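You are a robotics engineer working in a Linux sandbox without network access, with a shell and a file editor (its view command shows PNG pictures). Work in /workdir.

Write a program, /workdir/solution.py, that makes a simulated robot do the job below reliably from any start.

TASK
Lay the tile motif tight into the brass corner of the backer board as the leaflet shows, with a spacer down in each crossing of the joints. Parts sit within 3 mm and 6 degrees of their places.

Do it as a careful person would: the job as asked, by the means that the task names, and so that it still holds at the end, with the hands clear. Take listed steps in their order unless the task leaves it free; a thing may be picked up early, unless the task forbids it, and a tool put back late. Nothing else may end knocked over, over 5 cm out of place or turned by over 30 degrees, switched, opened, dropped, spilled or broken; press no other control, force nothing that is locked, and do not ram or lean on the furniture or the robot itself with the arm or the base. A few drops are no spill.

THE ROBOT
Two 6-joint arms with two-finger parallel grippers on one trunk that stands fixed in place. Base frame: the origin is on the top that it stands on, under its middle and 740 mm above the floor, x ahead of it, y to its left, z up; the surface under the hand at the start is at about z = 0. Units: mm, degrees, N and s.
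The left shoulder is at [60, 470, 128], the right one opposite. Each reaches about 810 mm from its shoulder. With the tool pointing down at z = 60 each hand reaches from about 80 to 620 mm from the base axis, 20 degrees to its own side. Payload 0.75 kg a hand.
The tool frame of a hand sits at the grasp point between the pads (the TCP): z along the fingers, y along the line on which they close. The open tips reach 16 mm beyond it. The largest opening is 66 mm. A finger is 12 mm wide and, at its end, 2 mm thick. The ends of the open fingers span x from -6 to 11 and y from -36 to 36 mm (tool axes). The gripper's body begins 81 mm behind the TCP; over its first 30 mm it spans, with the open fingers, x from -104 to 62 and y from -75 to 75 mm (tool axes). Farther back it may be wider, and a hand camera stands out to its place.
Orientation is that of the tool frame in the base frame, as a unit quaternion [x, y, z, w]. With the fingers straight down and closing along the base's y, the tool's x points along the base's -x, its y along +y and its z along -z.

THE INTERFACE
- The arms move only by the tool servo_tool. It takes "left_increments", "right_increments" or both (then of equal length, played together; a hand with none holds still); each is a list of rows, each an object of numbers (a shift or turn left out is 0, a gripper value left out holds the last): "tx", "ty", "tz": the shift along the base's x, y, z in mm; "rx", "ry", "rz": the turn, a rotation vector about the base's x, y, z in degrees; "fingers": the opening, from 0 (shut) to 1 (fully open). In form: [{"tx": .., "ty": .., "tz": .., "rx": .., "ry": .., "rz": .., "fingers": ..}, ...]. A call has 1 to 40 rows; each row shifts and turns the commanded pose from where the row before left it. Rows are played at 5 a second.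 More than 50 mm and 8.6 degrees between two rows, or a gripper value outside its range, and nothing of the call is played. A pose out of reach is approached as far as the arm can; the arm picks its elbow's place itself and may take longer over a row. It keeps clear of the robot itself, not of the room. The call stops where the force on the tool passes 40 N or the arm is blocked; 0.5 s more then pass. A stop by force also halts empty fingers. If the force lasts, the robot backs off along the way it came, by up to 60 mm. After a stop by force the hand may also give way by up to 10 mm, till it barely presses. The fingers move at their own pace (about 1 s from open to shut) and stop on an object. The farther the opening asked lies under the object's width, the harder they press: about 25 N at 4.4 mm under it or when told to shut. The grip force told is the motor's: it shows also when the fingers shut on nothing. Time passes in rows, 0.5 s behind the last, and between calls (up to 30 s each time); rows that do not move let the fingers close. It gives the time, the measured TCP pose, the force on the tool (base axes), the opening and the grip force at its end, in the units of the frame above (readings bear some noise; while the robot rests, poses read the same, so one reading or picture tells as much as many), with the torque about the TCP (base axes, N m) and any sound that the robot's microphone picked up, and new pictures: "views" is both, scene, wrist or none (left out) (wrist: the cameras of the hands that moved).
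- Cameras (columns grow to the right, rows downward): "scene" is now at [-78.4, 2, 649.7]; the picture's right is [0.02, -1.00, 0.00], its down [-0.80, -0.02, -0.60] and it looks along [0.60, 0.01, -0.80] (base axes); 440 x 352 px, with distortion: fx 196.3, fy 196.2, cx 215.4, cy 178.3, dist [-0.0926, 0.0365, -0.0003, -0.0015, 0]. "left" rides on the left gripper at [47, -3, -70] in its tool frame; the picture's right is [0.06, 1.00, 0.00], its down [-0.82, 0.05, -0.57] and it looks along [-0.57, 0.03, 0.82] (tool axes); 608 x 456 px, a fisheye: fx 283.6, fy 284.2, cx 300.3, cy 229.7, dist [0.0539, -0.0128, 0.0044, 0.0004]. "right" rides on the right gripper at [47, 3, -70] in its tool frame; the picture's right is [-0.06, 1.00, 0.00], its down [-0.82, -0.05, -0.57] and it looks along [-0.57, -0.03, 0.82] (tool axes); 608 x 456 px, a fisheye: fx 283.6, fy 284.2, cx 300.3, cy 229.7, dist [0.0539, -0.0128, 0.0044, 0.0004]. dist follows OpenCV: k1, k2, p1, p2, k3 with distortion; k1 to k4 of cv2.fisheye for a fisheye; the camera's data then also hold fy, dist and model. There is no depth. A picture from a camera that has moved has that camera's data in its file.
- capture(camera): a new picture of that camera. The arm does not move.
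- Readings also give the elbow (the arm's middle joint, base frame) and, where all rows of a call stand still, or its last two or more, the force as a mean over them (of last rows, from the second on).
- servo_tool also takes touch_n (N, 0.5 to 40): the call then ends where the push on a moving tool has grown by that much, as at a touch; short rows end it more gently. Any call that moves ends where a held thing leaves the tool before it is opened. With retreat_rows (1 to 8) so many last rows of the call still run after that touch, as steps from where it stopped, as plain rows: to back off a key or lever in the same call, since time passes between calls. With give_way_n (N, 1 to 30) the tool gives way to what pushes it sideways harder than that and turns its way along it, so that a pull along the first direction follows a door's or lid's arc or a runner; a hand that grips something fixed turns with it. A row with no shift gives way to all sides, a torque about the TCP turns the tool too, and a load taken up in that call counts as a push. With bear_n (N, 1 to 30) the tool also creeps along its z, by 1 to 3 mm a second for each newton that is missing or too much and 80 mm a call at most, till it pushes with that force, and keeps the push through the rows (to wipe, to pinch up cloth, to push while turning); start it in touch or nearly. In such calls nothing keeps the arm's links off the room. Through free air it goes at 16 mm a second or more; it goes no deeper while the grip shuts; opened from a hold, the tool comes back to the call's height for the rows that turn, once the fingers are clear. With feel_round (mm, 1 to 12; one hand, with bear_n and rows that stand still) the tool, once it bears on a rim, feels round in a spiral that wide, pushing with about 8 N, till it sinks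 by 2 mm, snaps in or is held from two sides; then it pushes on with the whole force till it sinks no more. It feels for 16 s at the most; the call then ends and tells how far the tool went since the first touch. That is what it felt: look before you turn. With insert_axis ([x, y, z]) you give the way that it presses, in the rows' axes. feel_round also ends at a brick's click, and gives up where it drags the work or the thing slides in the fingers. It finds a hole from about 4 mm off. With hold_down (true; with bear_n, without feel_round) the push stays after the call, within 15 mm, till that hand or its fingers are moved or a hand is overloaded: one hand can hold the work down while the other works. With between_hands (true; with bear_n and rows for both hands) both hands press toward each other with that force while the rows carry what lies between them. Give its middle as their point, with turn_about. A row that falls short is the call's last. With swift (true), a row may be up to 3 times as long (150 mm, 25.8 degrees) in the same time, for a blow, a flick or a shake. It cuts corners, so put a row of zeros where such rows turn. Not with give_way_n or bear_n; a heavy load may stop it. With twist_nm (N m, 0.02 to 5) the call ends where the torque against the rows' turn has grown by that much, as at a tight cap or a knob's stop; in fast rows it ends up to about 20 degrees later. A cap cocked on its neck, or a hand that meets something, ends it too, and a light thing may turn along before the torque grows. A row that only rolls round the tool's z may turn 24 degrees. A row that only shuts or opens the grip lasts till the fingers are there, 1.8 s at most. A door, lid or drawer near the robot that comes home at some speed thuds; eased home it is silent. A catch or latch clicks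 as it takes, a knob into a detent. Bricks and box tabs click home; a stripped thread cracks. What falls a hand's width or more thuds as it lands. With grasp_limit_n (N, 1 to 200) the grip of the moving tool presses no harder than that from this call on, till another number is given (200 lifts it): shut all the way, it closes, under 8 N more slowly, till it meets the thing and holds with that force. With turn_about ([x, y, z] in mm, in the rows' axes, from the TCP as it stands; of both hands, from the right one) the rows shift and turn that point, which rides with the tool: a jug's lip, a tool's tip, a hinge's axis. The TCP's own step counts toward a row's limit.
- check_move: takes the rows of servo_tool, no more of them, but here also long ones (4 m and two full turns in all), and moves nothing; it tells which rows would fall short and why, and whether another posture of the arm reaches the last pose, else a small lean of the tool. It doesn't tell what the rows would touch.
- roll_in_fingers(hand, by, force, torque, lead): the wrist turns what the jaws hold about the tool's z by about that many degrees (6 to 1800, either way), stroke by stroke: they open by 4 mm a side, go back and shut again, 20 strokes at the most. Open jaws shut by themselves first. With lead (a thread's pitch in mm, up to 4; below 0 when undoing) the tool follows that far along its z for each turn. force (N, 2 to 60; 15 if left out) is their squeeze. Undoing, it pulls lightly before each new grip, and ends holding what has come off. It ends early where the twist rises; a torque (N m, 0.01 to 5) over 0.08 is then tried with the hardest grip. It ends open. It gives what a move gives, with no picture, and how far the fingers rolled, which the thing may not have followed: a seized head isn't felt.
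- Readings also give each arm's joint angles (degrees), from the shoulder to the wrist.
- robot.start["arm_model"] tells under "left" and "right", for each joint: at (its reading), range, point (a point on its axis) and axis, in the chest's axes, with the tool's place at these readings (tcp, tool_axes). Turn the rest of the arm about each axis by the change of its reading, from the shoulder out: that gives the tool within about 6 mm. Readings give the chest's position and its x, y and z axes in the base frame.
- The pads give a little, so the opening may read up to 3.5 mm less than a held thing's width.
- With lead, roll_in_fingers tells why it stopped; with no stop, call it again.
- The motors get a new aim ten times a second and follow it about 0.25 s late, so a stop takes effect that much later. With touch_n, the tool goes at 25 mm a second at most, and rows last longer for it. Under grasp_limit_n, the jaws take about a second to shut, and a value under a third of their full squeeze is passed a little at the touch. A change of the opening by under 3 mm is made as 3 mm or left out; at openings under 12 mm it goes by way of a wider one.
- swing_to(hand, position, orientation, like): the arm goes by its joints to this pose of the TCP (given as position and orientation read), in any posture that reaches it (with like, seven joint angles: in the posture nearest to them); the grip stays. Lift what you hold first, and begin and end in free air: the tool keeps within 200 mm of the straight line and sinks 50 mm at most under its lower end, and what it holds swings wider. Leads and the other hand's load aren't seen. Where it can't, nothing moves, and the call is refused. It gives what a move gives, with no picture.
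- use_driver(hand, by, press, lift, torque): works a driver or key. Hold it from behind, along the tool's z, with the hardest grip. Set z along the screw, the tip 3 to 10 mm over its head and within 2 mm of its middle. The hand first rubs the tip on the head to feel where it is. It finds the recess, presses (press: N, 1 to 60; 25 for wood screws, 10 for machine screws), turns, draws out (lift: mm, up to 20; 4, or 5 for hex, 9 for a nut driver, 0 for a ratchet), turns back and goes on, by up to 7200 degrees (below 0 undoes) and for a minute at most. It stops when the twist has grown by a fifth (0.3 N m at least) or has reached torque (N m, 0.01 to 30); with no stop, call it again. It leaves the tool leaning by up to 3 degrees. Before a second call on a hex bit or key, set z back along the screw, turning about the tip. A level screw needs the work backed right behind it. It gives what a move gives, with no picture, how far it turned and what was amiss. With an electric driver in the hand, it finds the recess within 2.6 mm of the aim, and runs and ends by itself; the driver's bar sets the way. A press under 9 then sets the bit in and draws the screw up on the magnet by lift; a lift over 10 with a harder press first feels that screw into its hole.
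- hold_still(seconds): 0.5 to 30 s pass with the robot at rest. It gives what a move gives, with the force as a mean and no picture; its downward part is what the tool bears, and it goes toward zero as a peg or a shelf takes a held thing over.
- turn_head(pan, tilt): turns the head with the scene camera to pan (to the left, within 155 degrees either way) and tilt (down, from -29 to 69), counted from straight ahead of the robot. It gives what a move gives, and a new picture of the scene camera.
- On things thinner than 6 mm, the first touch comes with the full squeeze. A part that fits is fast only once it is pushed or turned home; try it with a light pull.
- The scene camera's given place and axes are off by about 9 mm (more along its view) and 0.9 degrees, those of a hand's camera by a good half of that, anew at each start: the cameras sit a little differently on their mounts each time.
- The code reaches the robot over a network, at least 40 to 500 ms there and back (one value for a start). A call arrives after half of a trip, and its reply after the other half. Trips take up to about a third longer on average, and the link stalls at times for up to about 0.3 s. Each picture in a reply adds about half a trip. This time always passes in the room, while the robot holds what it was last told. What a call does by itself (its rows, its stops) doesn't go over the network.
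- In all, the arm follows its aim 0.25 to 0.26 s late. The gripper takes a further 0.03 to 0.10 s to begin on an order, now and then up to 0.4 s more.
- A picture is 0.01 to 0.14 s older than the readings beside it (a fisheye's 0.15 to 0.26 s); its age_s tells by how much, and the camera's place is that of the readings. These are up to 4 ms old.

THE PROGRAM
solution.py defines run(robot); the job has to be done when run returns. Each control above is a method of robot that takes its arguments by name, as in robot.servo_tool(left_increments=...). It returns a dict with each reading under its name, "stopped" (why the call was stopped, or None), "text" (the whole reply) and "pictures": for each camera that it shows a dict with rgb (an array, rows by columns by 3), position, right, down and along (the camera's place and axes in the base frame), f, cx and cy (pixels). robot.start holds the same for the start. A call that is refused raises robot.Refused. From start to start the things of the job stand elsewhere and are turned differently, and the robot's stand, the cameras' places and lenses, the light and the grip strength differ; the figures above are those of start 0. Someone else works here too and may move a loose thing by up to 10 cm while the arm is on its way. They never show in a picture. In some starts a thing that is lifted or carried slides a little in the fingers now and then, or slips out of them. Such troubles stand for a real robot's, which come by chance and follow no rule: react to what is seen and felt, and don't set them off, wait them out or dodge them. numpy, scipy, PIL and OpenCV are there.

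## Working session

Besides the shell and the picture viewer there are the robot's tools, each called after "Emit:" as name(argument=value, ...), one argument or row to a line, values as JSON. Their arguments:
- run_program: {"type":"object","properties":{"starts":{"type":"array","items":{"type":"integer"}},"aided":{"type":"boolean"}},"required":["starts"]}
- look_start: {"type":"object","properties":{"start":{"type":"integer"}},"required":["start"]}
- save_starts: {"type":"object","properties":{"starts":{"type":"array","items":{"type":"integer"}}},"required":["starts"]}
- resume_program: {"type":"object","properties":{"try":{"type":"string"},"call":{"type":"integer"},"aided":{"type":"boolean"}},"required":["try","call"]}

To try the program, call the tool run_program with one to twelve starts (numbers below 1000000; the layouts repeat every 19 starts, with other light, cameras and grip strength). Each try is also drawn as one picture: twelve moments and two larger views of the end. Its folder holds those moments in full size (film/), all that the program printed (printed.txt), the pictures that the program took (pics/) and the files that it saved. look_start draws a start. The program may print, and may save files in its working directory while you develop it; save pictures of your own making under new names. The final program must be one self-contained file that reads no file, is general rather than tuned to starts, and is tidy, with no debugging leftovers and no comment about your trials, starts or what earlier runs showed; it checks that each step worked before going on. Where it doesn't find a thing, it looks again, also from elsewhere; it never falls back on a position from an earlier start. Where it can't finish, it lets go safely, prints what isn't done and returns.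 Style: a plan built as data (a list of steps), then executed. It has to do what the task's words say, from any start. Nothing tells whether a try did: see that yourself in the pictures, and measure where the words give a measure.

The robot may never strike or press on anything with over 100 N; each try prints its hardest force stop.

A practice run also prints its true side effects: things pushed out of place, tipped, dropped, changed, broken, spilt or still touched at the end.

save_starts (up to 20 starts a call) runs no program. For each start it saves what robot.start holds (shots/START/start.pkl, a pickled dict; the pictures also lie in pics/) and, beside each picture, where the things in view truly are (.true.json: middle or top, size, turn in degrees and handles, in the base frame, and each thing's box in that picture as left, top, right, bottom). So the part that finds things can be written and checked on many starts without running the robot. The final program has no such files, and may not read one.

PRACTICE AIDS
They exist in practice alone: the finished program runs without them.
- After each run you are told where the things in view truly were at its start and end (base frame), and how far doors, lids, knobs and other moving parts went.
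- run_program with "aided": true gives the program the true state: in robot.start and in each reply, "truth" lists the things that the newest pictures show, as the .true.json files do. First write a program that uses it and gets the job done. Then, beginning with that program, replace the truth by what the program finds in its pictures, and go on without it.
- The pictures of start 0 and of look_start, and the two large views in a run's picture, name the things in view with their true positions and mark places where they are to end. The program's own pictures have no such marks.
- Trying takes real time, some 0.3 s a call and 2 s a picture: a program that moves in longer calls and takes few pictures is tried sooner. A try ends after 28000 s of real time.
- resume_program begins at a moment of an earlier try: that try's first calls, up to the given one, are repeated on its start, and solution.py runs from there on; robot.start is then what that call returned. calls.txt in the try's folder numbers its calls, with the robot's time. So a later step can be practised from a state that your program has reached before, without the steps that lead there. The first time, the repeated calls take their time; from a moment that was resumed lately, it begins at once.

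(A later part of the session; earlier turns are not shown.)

```bash
cd /workdir; cat src/f_*.py
```

```text
# ---------------------------------------------------------------------------------- the work

# The motif row by row from the brass corner: each tile's kind, and how it may be turned.
MOTIF = {(0, 0): ("corner", (0,)), (0, 1): ("teal", ANY_WAY), (0, 2): ("corner", (270,)),
         (1, 0): ("blue", ANY_WAY), (1, 1): ("yellow", ANY_WAY), (1, 2): ("blue", ANY_WAY),
         (2, 0): ("corner", (90,)), (2, 1): ("teal", ANY_WAY), (2, 2): ("corner", (180,))}
CROSSINGS = [(0, 0), (0, 1), (1, 0), (1, 1)]
# Down the rows and along them, in the backer's axes.
OUTWARD = np.array([[0.0, -1.0, 0.0], [1.0, 0.0, 0.0]])
# Tiles are laid with joints a little wide, to take the spacers, and are closed up afterwards.
FIRST_PLACE, LAYING_PITCH, NARROWEST_GAP = -53.3, 53.8, 1.2
# Grips on a tile, the plainest first: the cost that will do, how far off its middle, and the leans.
TILE_GRIPS = [(2, [0], (0, 12, -12, 24, -24)),
              (np.inf, (12, -12), (0, 12, -12, 24, -24, 34, -34)),
              (np.inf, (0, 12, -12), [*range(48, 139, 9), *range(-48, -139, -9)])]
# How the fingers come down round a tile, as what it costs, their opening and their depth.
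TILE_HOLDS = [(0, Arm.FULL_OPENING, 7.3), (2, TILE + 6, 7.3), (4, TILE + 8, 4.8)]

# Where the hands look from, as x, y to the hand's own side, and the way that the camera faces.
LOOKOUTS = [(210, 290, 0), (330, 300, 0), (440, 300, 0)]
MORE_LOOKOUTS = [(480, 400, 30), (330, 450, 60), (170, 380, 100), (200, 160, -110),
                 (420, 150, -40), (330, 300, -90), (380, 280, 150), (330, 60, -70)]


def held_at(point, rot):
    """The pose of a tool that is turned by rot and has its fingertips at a point."""
    return pose(point - rot @ TIP, rot)


def raised(frame, by):
    return shifted(frame, UP * by)


def fingertip(side, opening=Arm.FULL_OPENING):
    return TIP + (0, side * opening / 2, 0)


def tile_grip(turn, lean, depth, aside):
    """The tool's pose in the frame of a tile that it holds."""
    tips = rot_z(turn) @ (aside, 0, min(0.05 * abs(lean), 2.3) - depth)
    return held_at(tips, pointing_down(turn, lean))


def spacer_grip(height, turn, lean):
    """The tool's pose in the frame of a spacer that it holds at a height."""
    rot = pointing_down(turn, lean)
    return held_at(UP * height + 4 * rot[:, 2], rot)


# Grips on a spacer that lies badly, as (cost, width, grip): by its disc, its knob or its cross,
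# or from end to end, and also askew, where there is no room for the fingers otherwise.
RIGHTING_GRIPS = [
    *[(max(lean - 76, 0) / 8, 2 * DISC, spacer_grip(1, 0, lean)) for lean in range(4, 181, 8)],
    *[(0, 2 * KNOB, spacer_grip(11, 0, lean)) for lean in range(4, 77, 8)],
    *[(lean / 15, 2 * BLADE - 1, spacer_grip(-5.5, 0, lean)) for lean in range(140, 181, 8)],
    *[(5, 2 * DISC - 1, pose(UP * 4, rot_y(90) @ rot_z(askew)) @ spacer_grip(0, 0, lean))
      for askew in (-90, -60, -35, 35, 60) for lean in (-30, 0, 30)],
]


def price(options):
    """What the cheapest of some (cost, ...) options costs."""
    return min((option[0] for option in options), default=np.inf)


def cheapest(options, what):
    """The rest of the (cost, ...) option that costs least."""
    if not np.isfinite(price(options)):
        raise Trouble(f"no hand can {what}")
    return min(options, key=lambda option: option[0])[1:]


class Handler:
    """Moving about, looking, taking and putting down. What does not work out raises Trouble."""

    def __init__(self, robot):
        self.robot, self.scene = robot, Scene(robot)
        self.arms, self.backer = self.scene.arms, self.scene.backer

    def cost(self, arm, frame, points, *but, margin=1.0):
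        """How awkward and how tight a pose is for a hand, and the way down to it."""
        strain = arm.strain(frame)
        if np.isfinite(strain):
            strain += arm.strain(raised(frame, 40))
        if not np.isfinite(strain):
            return np.inf
        body = self.scene.room(apply(frame, HAND_POINTS))
        if body < 8:
            return np.inf
        tips = self.scene.room(np.vstack([apply(raised(frame, z), points) for z in (0, 10)]), *but)
        if tips < margin:
            return np.inf
        return strain + max(1 - body / 30, 0) + 1.4 * max(1 - tips / 4, 0) ** 2

    def travel(self, arm, goal, opening=None):
        """Takes a hand to a pose, with the other one out of the way. Gives the view from there."""
        for other in self.arms:
            if other is not arm:
                self.park(other)
        self.cruise(arm, goal, opening, look=True)
        return self.scene.look(arm)

    def cruise(self, arm, goal, opening=None, look=False):
        """Moves a hand to a pose, as low as clears everything on the way."""
        points = np.vstack([arm.points(), arm.points(opening), HAND_POINTS])
        for height in range(60, 260, 15):
            start, end = (raised(f, max(height - f[2, 3], 0)) for f in (arm.pose, goal))
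            level = arm.path([start, end], 36)[len(arm.path([start], 36)) - 1:]
            if all(self.scene.room(apply(arm.model(q), points)) > 14
                   and arm.linkage.base_room(q) > -4 for q in level):
                break
        arm.move(start, end, goal, step=36, opening=opening, look=look)

    def park(self, arm):
        if not arm.parked:
            goal = pose((270, -440 * arm.linkage.sign, 200), pointing_down(0))
            if self.scene.clutter is None:
                arm.move(goal, step=36)
            else:
                self.cruise(arm, goal)
            arm.parked = True

    def clear_hands(self):
        for arm in self.arms:
            self.park(arm)

    def find_boards(self):
        if self.scene.clutter is None:
            self.clear_hands()
            self.scene.find_boards(self.robot.capture(camera="scene")["pictures"]["scene"])

    def look_from(self, arm, x, y, facing):
        """Looks down from over a place, if the hand gets there. Gives the view."""
        frame = pose((x, y, 180), pointing_down(facing))
        if not np.isfinite(arm.strain(frame)):
            return None
        view = self.travel(arm, frame, Arm.FULL_OPENING)
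        self.scene.update(view)
        return view

    def look_at_backer(self, arm=None):
        """Looks at the backer from as nearly above it as a hand gets. Gives the view."""
        x, y = self.backer.position[:2]
        arm = arm or min(self.arms, key=lambda each: 80 * each.parked + each.linkage.sign * y)
        for aside in (30, 60, 90, 120, 160):
            view = self.look_from(arm, x - 20, y - aside * arm.linkage.sign, 0)
            if view:
                return view
        raise Trouble("the backer board is out of reach")

    def survey(self):
        """Looks over the backer and the parts with both hands, and further while any is missing."""
        for arm in self.arms[::-1]:
            side = -arm.linkage.sign
            self.look_at_backer(arm)
            for x, y, facing in LOOKOUTS:
                self.look_from(arm, x, y * side, facing * side)
        for arm, (x, y, facing) in itertools.product(self.arms, MORE_LOOKOUTS):
            if self.scene.lacking():
                self.look_from(arm, x, -y * arm.linkage.sign, -facing * arm.linkage.sign)

    def find_again(self, view, thing):
        if not self.scene.locate(view, thing):
            self.scene.update(view)
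            raise Trouble(f"a {thing.kind} part is not where it was")

    def study(self, thing):
        """Looks from close by, where nothing hides it, at a spacer's side or a tile's face."""
        options, rim = [], apply(thing.pose, thing.hull) + 2 * UP
        leans, slope = ((0, 15), 0) if thing.kind == "spacer" else ((0, 15, -20), 0.9)
        choices = itertools.product(self.arms, range(0, 360, 30), leans, (50, 90))
        for arm, facing, lean, back in choices:
            rot = pointing_down(facing, lean)
            frame = held_at(thing.position - back * rot[:, 2], rot)
            eye = apply(frame, arm.camera[:3, 3])
            cost = self.cost(arm, frame, finger_points(Arm.FULL_OPENING), margin=10) + back / 40
            hidden = np.any([board.hides(eye, rim) for board in self.scene.boards], axis=0).mean()
            cost += 2 * abs(unit(eye - thing.position) @ thing.pose[:3, 2] - slope)
            options.append((cost + hidden * (1 if slope else 10), arm, frame))
        if not np.isfinite(price(options)):
            self.scene.things.remove(thing)
        arm, frame = cheapest(options, f"look at a {thing.kind} part")
        self.find_again(self.travel(arm, frame, Arm.FULL_OPENING), thing)

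    def at_hand(self, kind):
        """The loose things of a kind. One that has gone astray has to go first."""
        things = self.scene.loose(kind)
        if not things:
            self.scene.upset = True
            raise Trouble(f"no {kind} part is to be seen")
        return [thing for thing in things if self.scene.is_astray(thing)] or things

    def close_on(self, arm, thing, grip, width):
        """From just above a thing, takes it and lifts it."""
        frame, opening = thing.pose @ grip, arm.opening
        arm.nudge(frame)
        if not arm.settle(frame, 2.0, 1.4):
            raise Trouble(f"the fingers do not get down round a {thing.kind} part")
        arm.set_fingers(0)
        if not arm.grips(width):
            arm.set_fingers(opening)
            raise Trouble(f"the fingers missed a {thing.kind} part")
        slide = (inv(arm.pose) @ thing.pose - inv(grip))[:3, 3] * (1, 0, 1)
        thing.parent, thing.local, thing.match = arm, shifted(inv(grip), slide), 0
        arm.held, arm.held_width = thing, width
        arm.move(raised(arm.pose, 30), step=8, look=True)
        self.check_hold(arm)
        self.scene.look(arm)

    @staticmethod
    def check_hold(arm):
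        if not arm.grips(arm.held_width):
            raise Trouble(f"a {arm.held.kind} part has slipped out of the fingers")

    def carry(self, arm, place):
        """Takes the held thing to a little above a pose."""
        self.travel(arm, raised(place, 30) @ inv(arm.held.local))
        self.check_hold(arm)

    def bring(self, arm, place):
        """A short move of the held thing to a pose, and a look at where it has got."""
        frame = place @ inv(arm.held.local)
        if (np.linalg.norm(step_between(arm.pose, frame)[3:]) > 20
                or self.scene.room(apply(frame, HAND_POINTS)) < 2):
            raise Trouble(f"a {arm.held.kind} part has turned too far in the fingers")
        arm.nudge(frame, arm.held.local[:3, 3], look=True)
        self.check_hold(arm)
        self.scene.look(arm)

    def lower(self, arm, place, height, level, upright):
        """Brings the held thing to a height over place(), within these tolerances."""
        for _ in range(10):
            self.bring(arm, raised(place(), height))
            miss = step_between(arm.held.pose, raised(place(), height))
            if (np.hypot(*miss[:2]) < level and abs(miss[2]) < upright
                    and np.abs(miss[3:]).max() < 3 and arm.held.match > 0.5):
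                return
        raise Trouble(f"a {arm.held.kind} part does not get to its place")

    def let_go(self, arm, spare):
        """Opens the fingers by a little and lifts them clear. Gives the view from there."""
        arm.set_fingers(arm.held_width + spare)
        arm.held.ride_on(None)
        arm.held = None
        arm.nudge(raised(arm.pose, 22), step=4, look=True)
        return self.scene.look(arm)

    def free_places(self, arm):
        """Where a hand could put down what it holds, the best first: (tool's axes, spot)."""
        thing, places = arm.held, []
        spots = [apply(board.pose, (x, y, board.height)) for board in self.scene.boards[1:]
                 for x, y in grid((-78, -26, 26, 78), (-100, -50, 0, 50, 100))]
        if thing.kind != "spacer":
            spots += [apply(self.backer.pose, (x, -y, BACKER_TOP))
                      for x, y in grid((0, 35, 70), (0, 35, 70))]
        others = self.scene.standing(*self.scene.boards)
        spots = [spot for spot in spots if all(other.distance(spot) > 42 for other in others)]
        for turn in range(0, 360, 30):
            def awkward(lean):
                tilt = tilt_of(pointing_down(turn, lean) @ thing.local[:3, :3])
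                return max(tilt - 48 * (thing.kind == "spacer"), 0) / 4 + (lean / 40) ** 2

            leans = sorted(range(-42, 43, 3), key=awkward)[:9:4]
            for lean, spot in itertools.product(leans, spots):
                rot = pointing_down(turn, lean)
                cost = awkward(lean) + arm.strain(held_at(spot, rot))
                cost += min(arm.strain(held_at(spot, pointing_down(turn, -lean))), 1)
                places.append((cost + np.linalg.norm(spot - thing.position) / 300, rot, spot))
        return [place[1:] for place in sorted(places, key=lambda p: p[0]) if np.isfinite(place[0])]

    def set_down(self, arm, suits=lambda thing: True):
        """Puts what a hand holds on a free place, as upright as it can, and so that it suits."""
        thing, points = arm.held, finger_points(arm.held_width + 12)

        def place():
            return resting(thing.vertices, rot @ thing.local[:3, :3], *spot)

        for rot, spot in self.free_places(arm):
            cost = self.cost(arm, place() @ inv(thing.local), points)
            if np.isfinite(cost) and suits(thing.left_at(place())):
                break
        else:
            raise Trouble(f"there is no place to put a {thing.kind} part down")
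        self.carry(arm, place())
        for height in (9, 0.5):
            self.bring(arm, raised(place(), height))
        self.find_again(self.let_go(arm, 12), thing)

    def free_hands(self):
        """Lifts the hands out of the work, and puts down what they still hold."""
        for arm in self.arms:
            if arm.held and not arm.grips(arm.held_width):
                self.scene.things.remove(arm.held)
                arm.held, self.scene.upset = None, True
            if arm.pose[2, 3] < 80:
                arm.move(raised(arm.pose, 25), step=8)
            if arm.held:
                self.set_down(arm)

    def note_setback(self):
        """Has the hands try other poses than those in which something has just gone wrong."""
        for arm in self.arms:
            if not arm.parked:
                arm.setbacks.append(arm.q)

    def give_up(self):
        """Leaves the work with the hands empty and clear of it."""
        with contextlib.suppress(Trouble):
            self.free_hands()
        for arm in self.arms:
            with contextlib.suppress(Trouble):
                if arm.held:
                    drop = self.scene.room(apply(arm.pose, arm.points())) - 2
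                    arm.move(raised(arm.pose, -drop), step=5)
                    self.let_go(arm, 12)
            with contextlib.suppress(Trouble):
                self.park(arm)


class Tiler(Handler):
    """The skills of the job. Each returns at once if its work is done, and checks its outcome."""
< truncated lines 322-458 >
... 1, 0, 0, 0, 1)
                self.closed_up.discard(slot)
        return slot in self.scene.tiles

    def poise_finger(self, tile, out, offset):
        """Brings one fingertip of open jaws over a spot near a tile, with the other one raised.

        Shutting moves it against out. Gives the hand, the finger's side and the pose at the spot.
        """
        def stance(side, lean):
            yaw = np.arctan2(out[1], out[0]) / RAD - 90 * side
            rot = pointing_down(yaw, lean) @ rot_x(15 * side)
            spot = tile.local[:3, 3] + offset + UP * 0.06 * abs(lean)
            return self.backer.pose @ pose(spot - rot @ fingertip(side), rot)

        def effort(arm, side, lean):
            frame, points = stance(side, lean), finger_points(Arm.FULL_OPENING)
            turning = abs(arm.joints_for(frame)[5] - arm.q[5]) / 400
            return (self.cost(arm, frame, points, tile, self.backer, margin=0.5)
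                    + (lean / 25) ** 2 + turning + arm.parked)

        choices = itertools.product(self.arms, (-1, 1), (0, 10, -10, 20, -20, 30, -30))
        arm, side, lean = cheapest([(effort(*each), *each) for each in choices], "push a tile")
        self.travel(arm, raised(stance(side, lean), 17), Arm.FULL_OPENING)
        arm.settle(raised(stance(side, lean), 15), 2.0, 4.0, fingertip(side))
        arm.nudge(stance(side, lean), fingertip(side), look=True)
        self.scene.look(arm)
        return arm, side, stance(side, lean)

    def stroke(self, arm, tile, opening, shift):
        """Shuts the jaws to an opening, which should shift a tile so, and sees what it has done."""
        arm.set_fingers(max(opening, 14), look=True)
        tile.local, tile.doubt = shifted(tile.local, shift), variance(2, 2, 0, 0, 0, 2.5)
        self.scene.look(arm)
        if tile.share < 0.4:
            raise Trouble("a pushed tile is not where it should be")

    def push_tile(self, slot, axis, to):
        """Sets one fingertip down behind a tile and closes the jaws till the tile lies at to."""
        def finger_beyond(opening):
            """How far the fingertip is from the backer's middle, less half a tile."""
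            tip = apply(inv(self.backer.pose) @ arm.pose, fingertip(side, opening))
            return out @ tip - TILE / 2

        tile, out = self.scene.tiles[slot], OUTWARD[axis]
        arm, side, stance = self.poise_finger(tile, out, out * (TILE / 2 + 4.5) - UP * 7.4)
        if not arm.settle(stance, 3.2, 2.2, fingertip(side)):
            raise Trouble("a finger does not get down behind a tile")
        at_rail = slot[axis] == 0
        for _ in range(3):
            left = self.lies(slot)[axis] - to
            if left < (0.7 if at_rail else 0.3):
                break
            goal = to + (-0.5 if at_rail else 0.5 if left > 1.2 else 0)
            rate = finger_beyond(1) - finger_beyond(0)
            opening = (goal + arm.push_error - finger_beyond(0)) / rate
            if arm.opening - opening < 3.5:
                arm.set_fingers(arm.opening + 4)
            self.stroke(arm, tile, opening, out * (max(goal, to) - self.lies(slot)[axis]))
            error = np.clip(finger_beyond(arm.opening) - self.lies(slot)[axis], -2, 2)
            arm.push_error += 0.6 * (error - arm.push_error)
        arm.set_fingers(Arm.FULL_OPENING)
        arm.nudge(raised(arm.pose, 20), step=7)

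    def drag_tile(self, slot, axis, to):
        """Presses one fingertip on a tile's face and closes the jaws till the tile lies at to."""
        tile, sign = self.scene.tiles[slot], np.sign(self.lies(slot)[axis] - to)
        out = sign * OUTWARD[axis]
        arm, side, _ = self.poise_finger(tile, out, out * 6 - UP * 3.5)
        for _ in range(4):
            before = sign * (self.lies(slot)[axis] - to)
            if before < 0.7:
                break
            self.stroke(arm, tile, arm.opening - 2 * before - 2, -out * before / 2)
            if sign * (self.lies(slot)[axis] - to) > before - 0.5 and arm.lift_force < 15:
                arm.nudge(raised(arm.pose, -3), fingertip(side, arm.opening))
        arm.nudge(raised(arm.pose, 20), step=7, look=True)
        tile.doubt = variance(1, 1, 0, 0, 0, 1)
        self.scene.look(arm)

    def lay_tile(self, slot):
        if not self.claim_tile(slot):
            self.clear_slot(slot)
        if not self.claim_tile(slot):
            self.place_tile(slot)
            if not self.claim_tile(slot):
                raise Trouble("a tile has not come down where it should")
        for _ in range(6):
            left = self.lies(slot) - self.wanted(slot) - np.where(np.equal(slot, 0), 1.0, 0.5)
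            beyond = (slot[0] + 1, slot[1]), (slot[0], slot[1] + 1)
            left[[other in self.scene.tiles for other in beyond]] = -1
            if slot in self.closed_up or left.max() < 0:
                self.closed_up.add(slot)
                return
            self.push_tile(slot, left.argmax(), self.wanted(slot)[left.argmax()])
        raise Trouble("a tile does not close up to its place")

    def close_up(self):
        """Pushes the outer tiles in, where the joints are still wide."""
        for axis, line in itertools.product((0, 1), (1, 0, 2)):
            slot = (line, 2) if axis else (2, line)
            if self.lies(slot)[axis] > PITCH + 0.7:
                self.push_tile(slot, axis, PITCH)

    # -- spacers

    def corners(self, crossing):
        """Where the corners of the four tiles round a crossing lie, by their slots."""
        slots = [(crossing[0] + i, crossing[1] + j) for i in (0, 1) for j in (0, 1)]
        middle = np.mean([self.lies(slot) for slot in slots], axis=0)
        return {slot: min(apply(self.scene.tiles[slot].local, Tile.vertices) @ OUTWARD.T,
                          key=lambda corner: np.linalg.norm(corner - middle)) for slot in slots}

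    def seat(self, crossing, turn=0):
        """A spacer's pose in the middle of the opening between four tiles."""
        corners = self.corners(crossing)
        before, places = np.equal(list(corners), crossing), list(corners.values())
        low, high = np.where(before, places, -99).max(0), np.where(before, 99, places).min(0)
        return self.backer.pose @ pose((low + high) / 2 @ OUTWARD + UP * RAIL_TOP, rot_z(turn))

    def open_crossing(self, crossing):
        """Drags back the tiles that have strayed into the way of a spacer's cross."""
        def stray(slot, axis):
            """How far a tile lies from its place towards the crossing."""
            off = self.lies(slot)[axis] - FIRST_PLACE - LAYING_PITCH * slot[axis]
            return off if slot[axis] == crossing[axis] else -off

        for _ in range(4):
            corners = self.corners(crossing)
            gap, axis, *pair = min((corners[b][axis] - corners[a][axis], axis, a, b)
                                   for axis in (0, 1) for a, b in itertools.permutations(corners, 2)
                                   if a[axis] < b[axis])
            if gap > NARROWEST_GAP:
                return
            slot = max(pair, key=lambda each: stray(each, axis))
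            by = max(stray(slot, axis), 3.0 - gap) * (-1 if slot[axis] == crossing[axis] else 1)
            self.drag_tile(slot, axis, self.lies(slot)[axis] + by)
        raise Trouble("a joint is too narrow for its spacer")

    def seatings(self, arm, crossing, grip):
        """The four ways to turn a spacer in a crossing, as (cost, turn)."""
        seat, points = self.seat(crossing), finger_points(2 * KNOB + 10)
        return [(self.cost(arm, seat @ flat(0, 0, 0, turn) @ grip, points, margin=0), turn)
                for turn in ANY_WAY]

    def spacer_ways(self, spacer, crossing):
        """The ways to take a spacer by its knob straight to a crossing, as (cost, arm, grip).

        The fingers lean against its axis, so that the hand's camera sees the cross under the disc.
        """
        ways = []
        for arm, lean, turn in itertools.product(self.arms, (40, 46, 34, 28), range(0, 90, 15)):
            own = []
            for grip in (spacer_grip(10, turn + quarter, lean) for quarter in ANY_WAY):
                frame = spacer.pose @ grip
                if frame[2, 2] < -0.68:
                    cost = self.cost(arm, frame, finger_points(2 * KNOB + 10), spacer)
                    own.append((cost + 3 * (1 + frame[2, 2]) + 2 * abs(frame[2, 1]), grip))
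            if np.isfinite(price(own)):
                cost = price(own) + price(self.seatings(arm, crossing, own[0][1]))
                cost += abs(lean - 40) / 6
                ways.append((cost + arm.parked, arm, *cheapest(own, "take a spacer")))
        return ways

    def righting_ways(self, spacer):
        """The ways to take a spacer so as to put it down better, as (cost, arm, grip, width)."""
        ways, about_face = [], pose(2 * TIP * (1, 0, 0), rot_z(180))
        for (extra, width, first), turn in itertools.product(RIGHTING_GRIPS, range(0, 360, 10)):
            grip = flat(0, 0, 0, turn) @ first
            for arm, way in itertools.product(self.arms, (grip, grip @ about_face)):
                frame = spacer.pose @ way
                if frame[2, 2] < -0.7 and abs(frame[2, 1]) < 0.6:
                    cost = self.cost(arm, frame, finger_points(width + 8), spacer, margin=-3.5)
                    cost += extra + 3 * abs(frame[2, 1]) + 2 * (1 + frame[2, 2])
                    ways.append((cost + arm.parked, arm, way, width))
        return ways

    def take_spacer(self, arm, spacer, grip, width):
        """Takes a spacer, unless it turns out to lie otherwise. Tells whether it did."""
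        for back in (34, 14):
            before, frame = spacer.pose, spacer.pose @ grip
            goal = shifted(frame, -back * frame[:3, 2])
            if back > 20:
                view = self.travel(arm, goal, width + 24)
            else:
                arm.move(goal, opening=width + 9, look=True)
                view = self.scene.look(arm)
            self.find_again(view, spacer)
            if before[:3, 2] @ spacer.pose[:3, 2] < np.cos(14 * RAD):
                return False
            tipping = rot_of(np.cross(before[:3, 2], spacer.pose[:3, 2]) / RAD)
            grip = inv(spacer.pose) @ pose(spacer.position, tipping @ before[:3, :3]) @ grip
        frame = spacer.pose @ grip
        arm.settle(shifted(frame, -14 * frame[:3, 2]), 2.5, 4.0)
        self.close_on(arm, spacer, grip, width)
        return True

    def fetch_spacer(self, crossing):
        """Takes a spacer by its knob, righted if need be. Gives the hand and its seating."""
        def suits(spacer):
            return (tilt_of(spacer.pose) > 90
                    or np.isfinite(price(self.spacer_ways(spacer, crossing))))

        studied = []
        for _ in range(12):
            spacers = self.at_hand("spacer")
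            ways = [(*way, s) for s in spacers for way in self.spacer_ways(s, crossing)]
            if np.isfinite(price(ways)):
                arm, grip, spacer = cheapest(ways, "take a spacer")
                if self.take_spacer(arm, spacer, grip, 2 * KNOB):
                    cost, turn = min(self.seatings(arm, crossing, inv(spacer.local)))
                    if np.isfinite(cost):
                        return arm, turn
            elif unsure := [s for s in spacers if s not in studied]:
                studied.append(unsure[0])
                self.study(unsure[0])
                continue
            else:
                ways = [(*way, s) for s in spacers for way in self.righting_ways(s)]
                arm, grip, width, spacer = cheapest(ways, "right a spacer")
                self.take_spacer(arm, spacer, grip, width)
            if arm.held:
                self.set_down(arm, suits)
        raise Trouble("no spacer gets into the fingers")

    def is_down(self, view, spacer, crossing):
        """Whether a spacer that is down in a crossing suits a view as well as any other."""
        self.scene.things.remove(spacer)
        sunk = Spacer(self.seat(crossing))
        with view.without([*self.scene.spacers.values(), *self.scene.loose("spacer")], 4):
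            self.scene.refit(view, sunk, (0.8, 0.8, 0.5, 2, 2, 0.1), 3)
        rival = self.scene.spacer_at(view, sunk.position) or sunk
        down = sunk.match > max(0.7, rival.match - 0.04) and sunk.position[2] < RAIL_TOP + 2.4
        spacer.pose = (sunk if down else rival).pose
        self.scene.things.append(spacer)
        return down

    def sink(self, arm, crossing, turn):
        """Lets the held spacer down into a crossing. Where it catches, it is lifted and turned."""
        def seat():
            return self.seat(crossing, turn + twist)

        spacer, hover = arm.held, BLADE_DEPTH + 2.5
        for twist in (0, 0, 0, 5, -5, 0):
            self.lower(arm, seat, hover, 1.3, 2.0)
            for _ in range(3):
                self.bring(arm, seat())
                x, y, height = spacer.position - seat()[:3, 3]
                if np.hypot(x, y) > 3 or height > BLADE_DEPTH - 1.5:
                    break
                if height < 1.6:
                    return
            arm.nudge(raised(arm.pose, hover - height))
        raise Trouble("a spacer does not go into its crossing")

    def spacers_by(self, crossing):
        return [spacer for spacer in self.scene.loose("spacer")
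                if np.linalg.norm(spacer.position - self.seat(crossing)[:3, 3]) < 12]

    def claim_spacer(self, view, crossing):
        """Counts a loose spacer as set if a view shows it down in a crossing. Tells if one is."""
        for spacer in self.spacers_by(crossing)[:1]:
            if self.is_down(view, spacer, crossing):
                spacer.ride_on(self.backer)
                spacer.slot = crossing
        return crossing in self.scene.spacers

    def set_spacer(self, crossing):
        if crossing in self.scene.spacers or (
                self.spacers_by(crossing) and self.claim_spacer(self.look_at_backer(), crossing)):
            return
        if not self.spacers_by(crossing):
            self.open_crossing(crossing)
        arm, turn = self.fetch_spacer(crossing)
        self.carry(arm, self.seat(crossing, turn))
        self.sink(arm, crossing, turn)
        if not self.claim_spacer(self.let_go(arm, 10), crossing):
            raise Trouble("a spacer is not down in its crossing")

    # -- the finished work

    def inspect(self):
        """Looks over the motif, and checks each part against its place."""
        view = self.look_at_backer()
        for crossing, spacer in self.scene.spacers.items():
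            if not self.is_down(view, spacer, crossing):
                spacer.ride_on(None)
                raise Trouble("a spacer has come out of its crossing")
        for slot in MOTIF:
            off = np.linalg.norm(self.lies(slot) - PITCH * (np.array(slot) - 1))
            if off > 2.7 or self.skew(slot) > 5:
                raise Trouble("a tile is off its place")
```

```bash
cd /workdir; sed -n 318,462p src/f_*.py; cat src/g_*.py
```

```text
class Tiler(Handler):
    """The skills of the job. Each returns at once if its work is done, and checks its outcome."""

    def __init__(self, robot):
        super().__init__(robot)
        self.closed_up = set()

    # -- tiles

    def lies(self, slot):
        """How far from the backer's middle a laid tile lies, down the rows and along them."""
        if slot not in self.scene.tiles:
            raise Trouble("a tile has left its place")
        return OUTWARD @ self.scene.tiles[slot].local[:3, 3]

    def skew(self, slot):
        return abs(wrap(yaw_of(self.scene.tiles[slot].local), 90))

    def wanted(self, slot):
        """Where a tile is to lie, so that its joints will take the spacers."""
        wanted = FIRST_PLACE + LAYING_PITCH * np.array(slot)
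        for axis, before in enumerate([(slot[0] - 1, slot[1]), (slot[0], slot[1] - 1)]):
            if before in self.scene.tiles:
                behind = self.lies(before)[axis] + TILE / 2 * self.skew(before) * RAD
                wanted[axis] = max(wanted[axis], behind + LAYING_PITCH - 0.5)
        return wanted

    def landing(self, slot, turn, grip):
        """Where a tile is set down: short of its place, with room for the finger on the inside."""
        closing = rot_z(turn) @ grip[:3, 1]
        finger_room = 3.5 + 0.07 * (180 - tilt_of(grip))
        gaps = np.where(np.equal(slot, 0), 5.2, 2.0) + finger_room * np.abs(OUTWARD @ closing)
        middle = (self.wanted(slot) + gaps) @ OUTWARD + UP * RAIL_TOP
        return self.backer.pose @ pose(middle, rot_z(turn))

    def tile_grips(self, tile):
        """The ways to take a tile, as (cost, arm, grip, opening): plain ones, if there are any."""
        grips = []
        for enough, asides, leans in TILE_GRIPS:
            for arm, way, lean, aside in itertools.product(self.arms, ANY_WAY, leans, asides):
                if (tile.pose[:3, :3] @ pointing_down(way, lean))[2, 2] > -0.5:
                    continue
                for extra, opening, depth in TILE_HOLDS:
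                    grip, points = tile_grip(way, lean, depth, aside), finger_points(opening)
                    cost = self.cost(arm, tile.pose @ grip, points, tile, margin=0.5)
                    if np.isfinite(cost):
                        extra += min((lean / 35) ** 2, abs(lean) / 25) + abs(aside) / 12
                        grips.append((cost + extra, arm, grip, opening))
                        break
            if price(grips) < (2 if tile.steep else enough):
                break
        return grips

    def tile_ways(self, grips, slot):
        """The ways on to a slot from these grips, as (cost, arm, grip, opening, turn)."""
        ways = []
        for (cost, arm, grip, opening), turn in itertools.product(grips, MOTIF[slot][1]):
            if tilt_of(grip) > 140:
                frame = self.landing(slot, turn, grip) @ grip
                cost += self.cost(arm, frame, np.array([(0, 0, -60.0)]))
                ways.append((cost, arm, grip, opening, turn))
        return ways

    def choose_tile(self, slot):
        """Shares the loose tiles of a kind out among its open slots. Gives this slot's tile."""
        kind = MOTIF[slot][0]
        tiles = self.at_hand(kind)
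        others = [other for other in MOTIF
                  if MOTIF[other][0] == kind and other not in self.scene.tiles and other != slot]
        costs = [[min(price(self.tile_ways(grips, s)), 30 if grips or s != slot else 90)
                  for s in [slot, *others][:len(tiles)]] for grips in map(self.tile_grips, tiles)]
        return tiles[linear_sum_assignment(np.transpose(costs))[1][0]]

    def take_tile(self, arm, tile, grip, opening):
        def over(height):
            frame = tile.pose @ grip
            away = unit(UP - frame[2, 1] * frame[:3, 1]) if tile.steep else tile.pose[:3, 2]
            return shifted(frame, height * away)

        self.find_again(self.travel(arm, over(45), opening), tile)
        if not np.isfinite(self.cost(arm, over(0), finger_points(opening), tile, margin=-1)):
            raise Trouble(f"a {tile.kind} tile does not lie as it did")
        arm.move(over(14), look=True)
        self.find_again(self.scene.look(arm), tile)
        arm.settle(over(14), (opening - TILE) / 4, 4.0)
        self.close_on(arm, tile, grip, TILE)

    def move_tile(self, tile, suits):
        """Takes a tile in the easiest way, and puts it down so that it suits."""
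        arm, grip, opening = cheapest(self.tile_grips(tile), f"take a {tile.kind} tile")
        self.take_tile(arm, tile, grip, opening)
        self.set_down(arm, suits)

    def clear_slot(self, slot):
        """Takes away tiles of other kinds that lie about a slot, and looks at what they hid."""
        middle = apply(self.backer.pose, self.wanted(slot) @ OUTWARD + UP * RAIL_TOP)
        for tile in self.scene.loose():
            if (tile.kind not in ("spacer", MOTIF[slot][0]) and tile.distance(middle) < 42
                    and self.scene.is_astray(tile) and tile in self.scene.things):
                self.move_tile(tile, lambda there: not self.scene.is_astray(there))
                self.look_at_backer()

    def place_tile(self, slot):
        """Sets a tile down near its slot, by way of a free place if no hand can do it at once."""
        def ways(thing):
            return self.tile_ways(self.tile_grips(thing), slot)

        def better(there):
            return tilt_of(there.pose) < 100 if there.steep else price(ways(there)) < 8

        def place():
            return self.landing(slot, turn, grip)

        tile = self.choose_tile(slot)
        if tile.steep or not np.isfinite(price(ways(tile))):
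            self.study(tile)
        for _ in range(3):
            if np.isfinite(price(ways(tile))):
                break
            self.move_tile(tile, better)
        arm, grip, opening, turn = cheapest(ways(tile), "take a tile to its place")
        self.take_tile(arm, tile, grip, opening)
        self.carry(arm, place())
        self.lower(arm, place, 14, 1.8, 3.0)
        self.lower(arm, place, -0.2, 2.6, 1.6)
        self.find_again(self.let_go(arm, 3.5), tile)

    def claim_tile(self, slot):
        """Counts a loose tile as laid if pushes will get it into a slot. Tells whether one is."""
        kind, turns = MOTIF[slot]
        for tile in self.scene.loose(kind):
            local = inv(self.backer.pose) @ tile.pose
            left = OUTWARD @ local[:3, 3] - self.wanted(slot)
            if (slot not in self.scene.tiles and left.min() > -3 and left.max() < 22
                    and tilt_of(local) < 5 and abs(local[2, 3] - RAIL_TOP) < 3.5
                    and any(abs(wrap(yaw_of(local) - turn)) < 12 for turn in turns)):
                tile.parent, tile.slot = self.backer, slot
                tile.local = flat(*local[:2, 3], RAIL_TOP, yaw_of(local))
                tile.doubt = variance(1, 1, 0, 0, 0, 1)
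                self.closed_up.discard(slot)
        return slot in self.scene.tiles

    def poise_finger(self, tile, out, offset):
# ---------------------------------------------------------------------------------- the plan

TRIES = 7
PLAN = [
    ("free the hands", Tiler.free_hands, ()),
    ("find the boards", Tiler.find_boards, ()),
    ("find the parts", Tiler.survey, ()),
    *[(f"lay the {kind} tile in row {row + 1}, column {col + 1}", Tiler.lay_tile, ((row, col),))
      for (row, col), (kind, _) in MOTIF.items()],
    *[(f"set spacer {i + 1}", Tiler.set_spacer, (crossing,))
      for i, crossing in enumerate(CROSSINGS)],
    ("close up the joints", Tiler.close_up, ()),
    ("check the motif", Tiler.inspect, ()),
    ("clear the hands", Tiler.clear_hands, ()),
]


def carry_out(tiler):
    """Goes through the plan. Gives the number of the step that went wrong, if one did."""
    for number, (name, skill, arguments) in enumerate(PLAN):
        try:
            skill(tiler, *arguments)
        except Trouble as trouble:
            print(f"{name}: {trouble}")
            return number
    return None


def run(robot):
    tiler, setbacks = Tiler(robot), []
    while (failed := carry_out(tiler)) is not None:
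        setbacks.append(failed)
        tiler.note_setback()
        if setbacks.count(failed) == TRIES:
            tiler.give_up()
            print("Not done:", "; ".join(name for name, _, _ in PLAN[max(setbacks):-1]))
            return
    print("The motif is laid and its spacers are set.")
```

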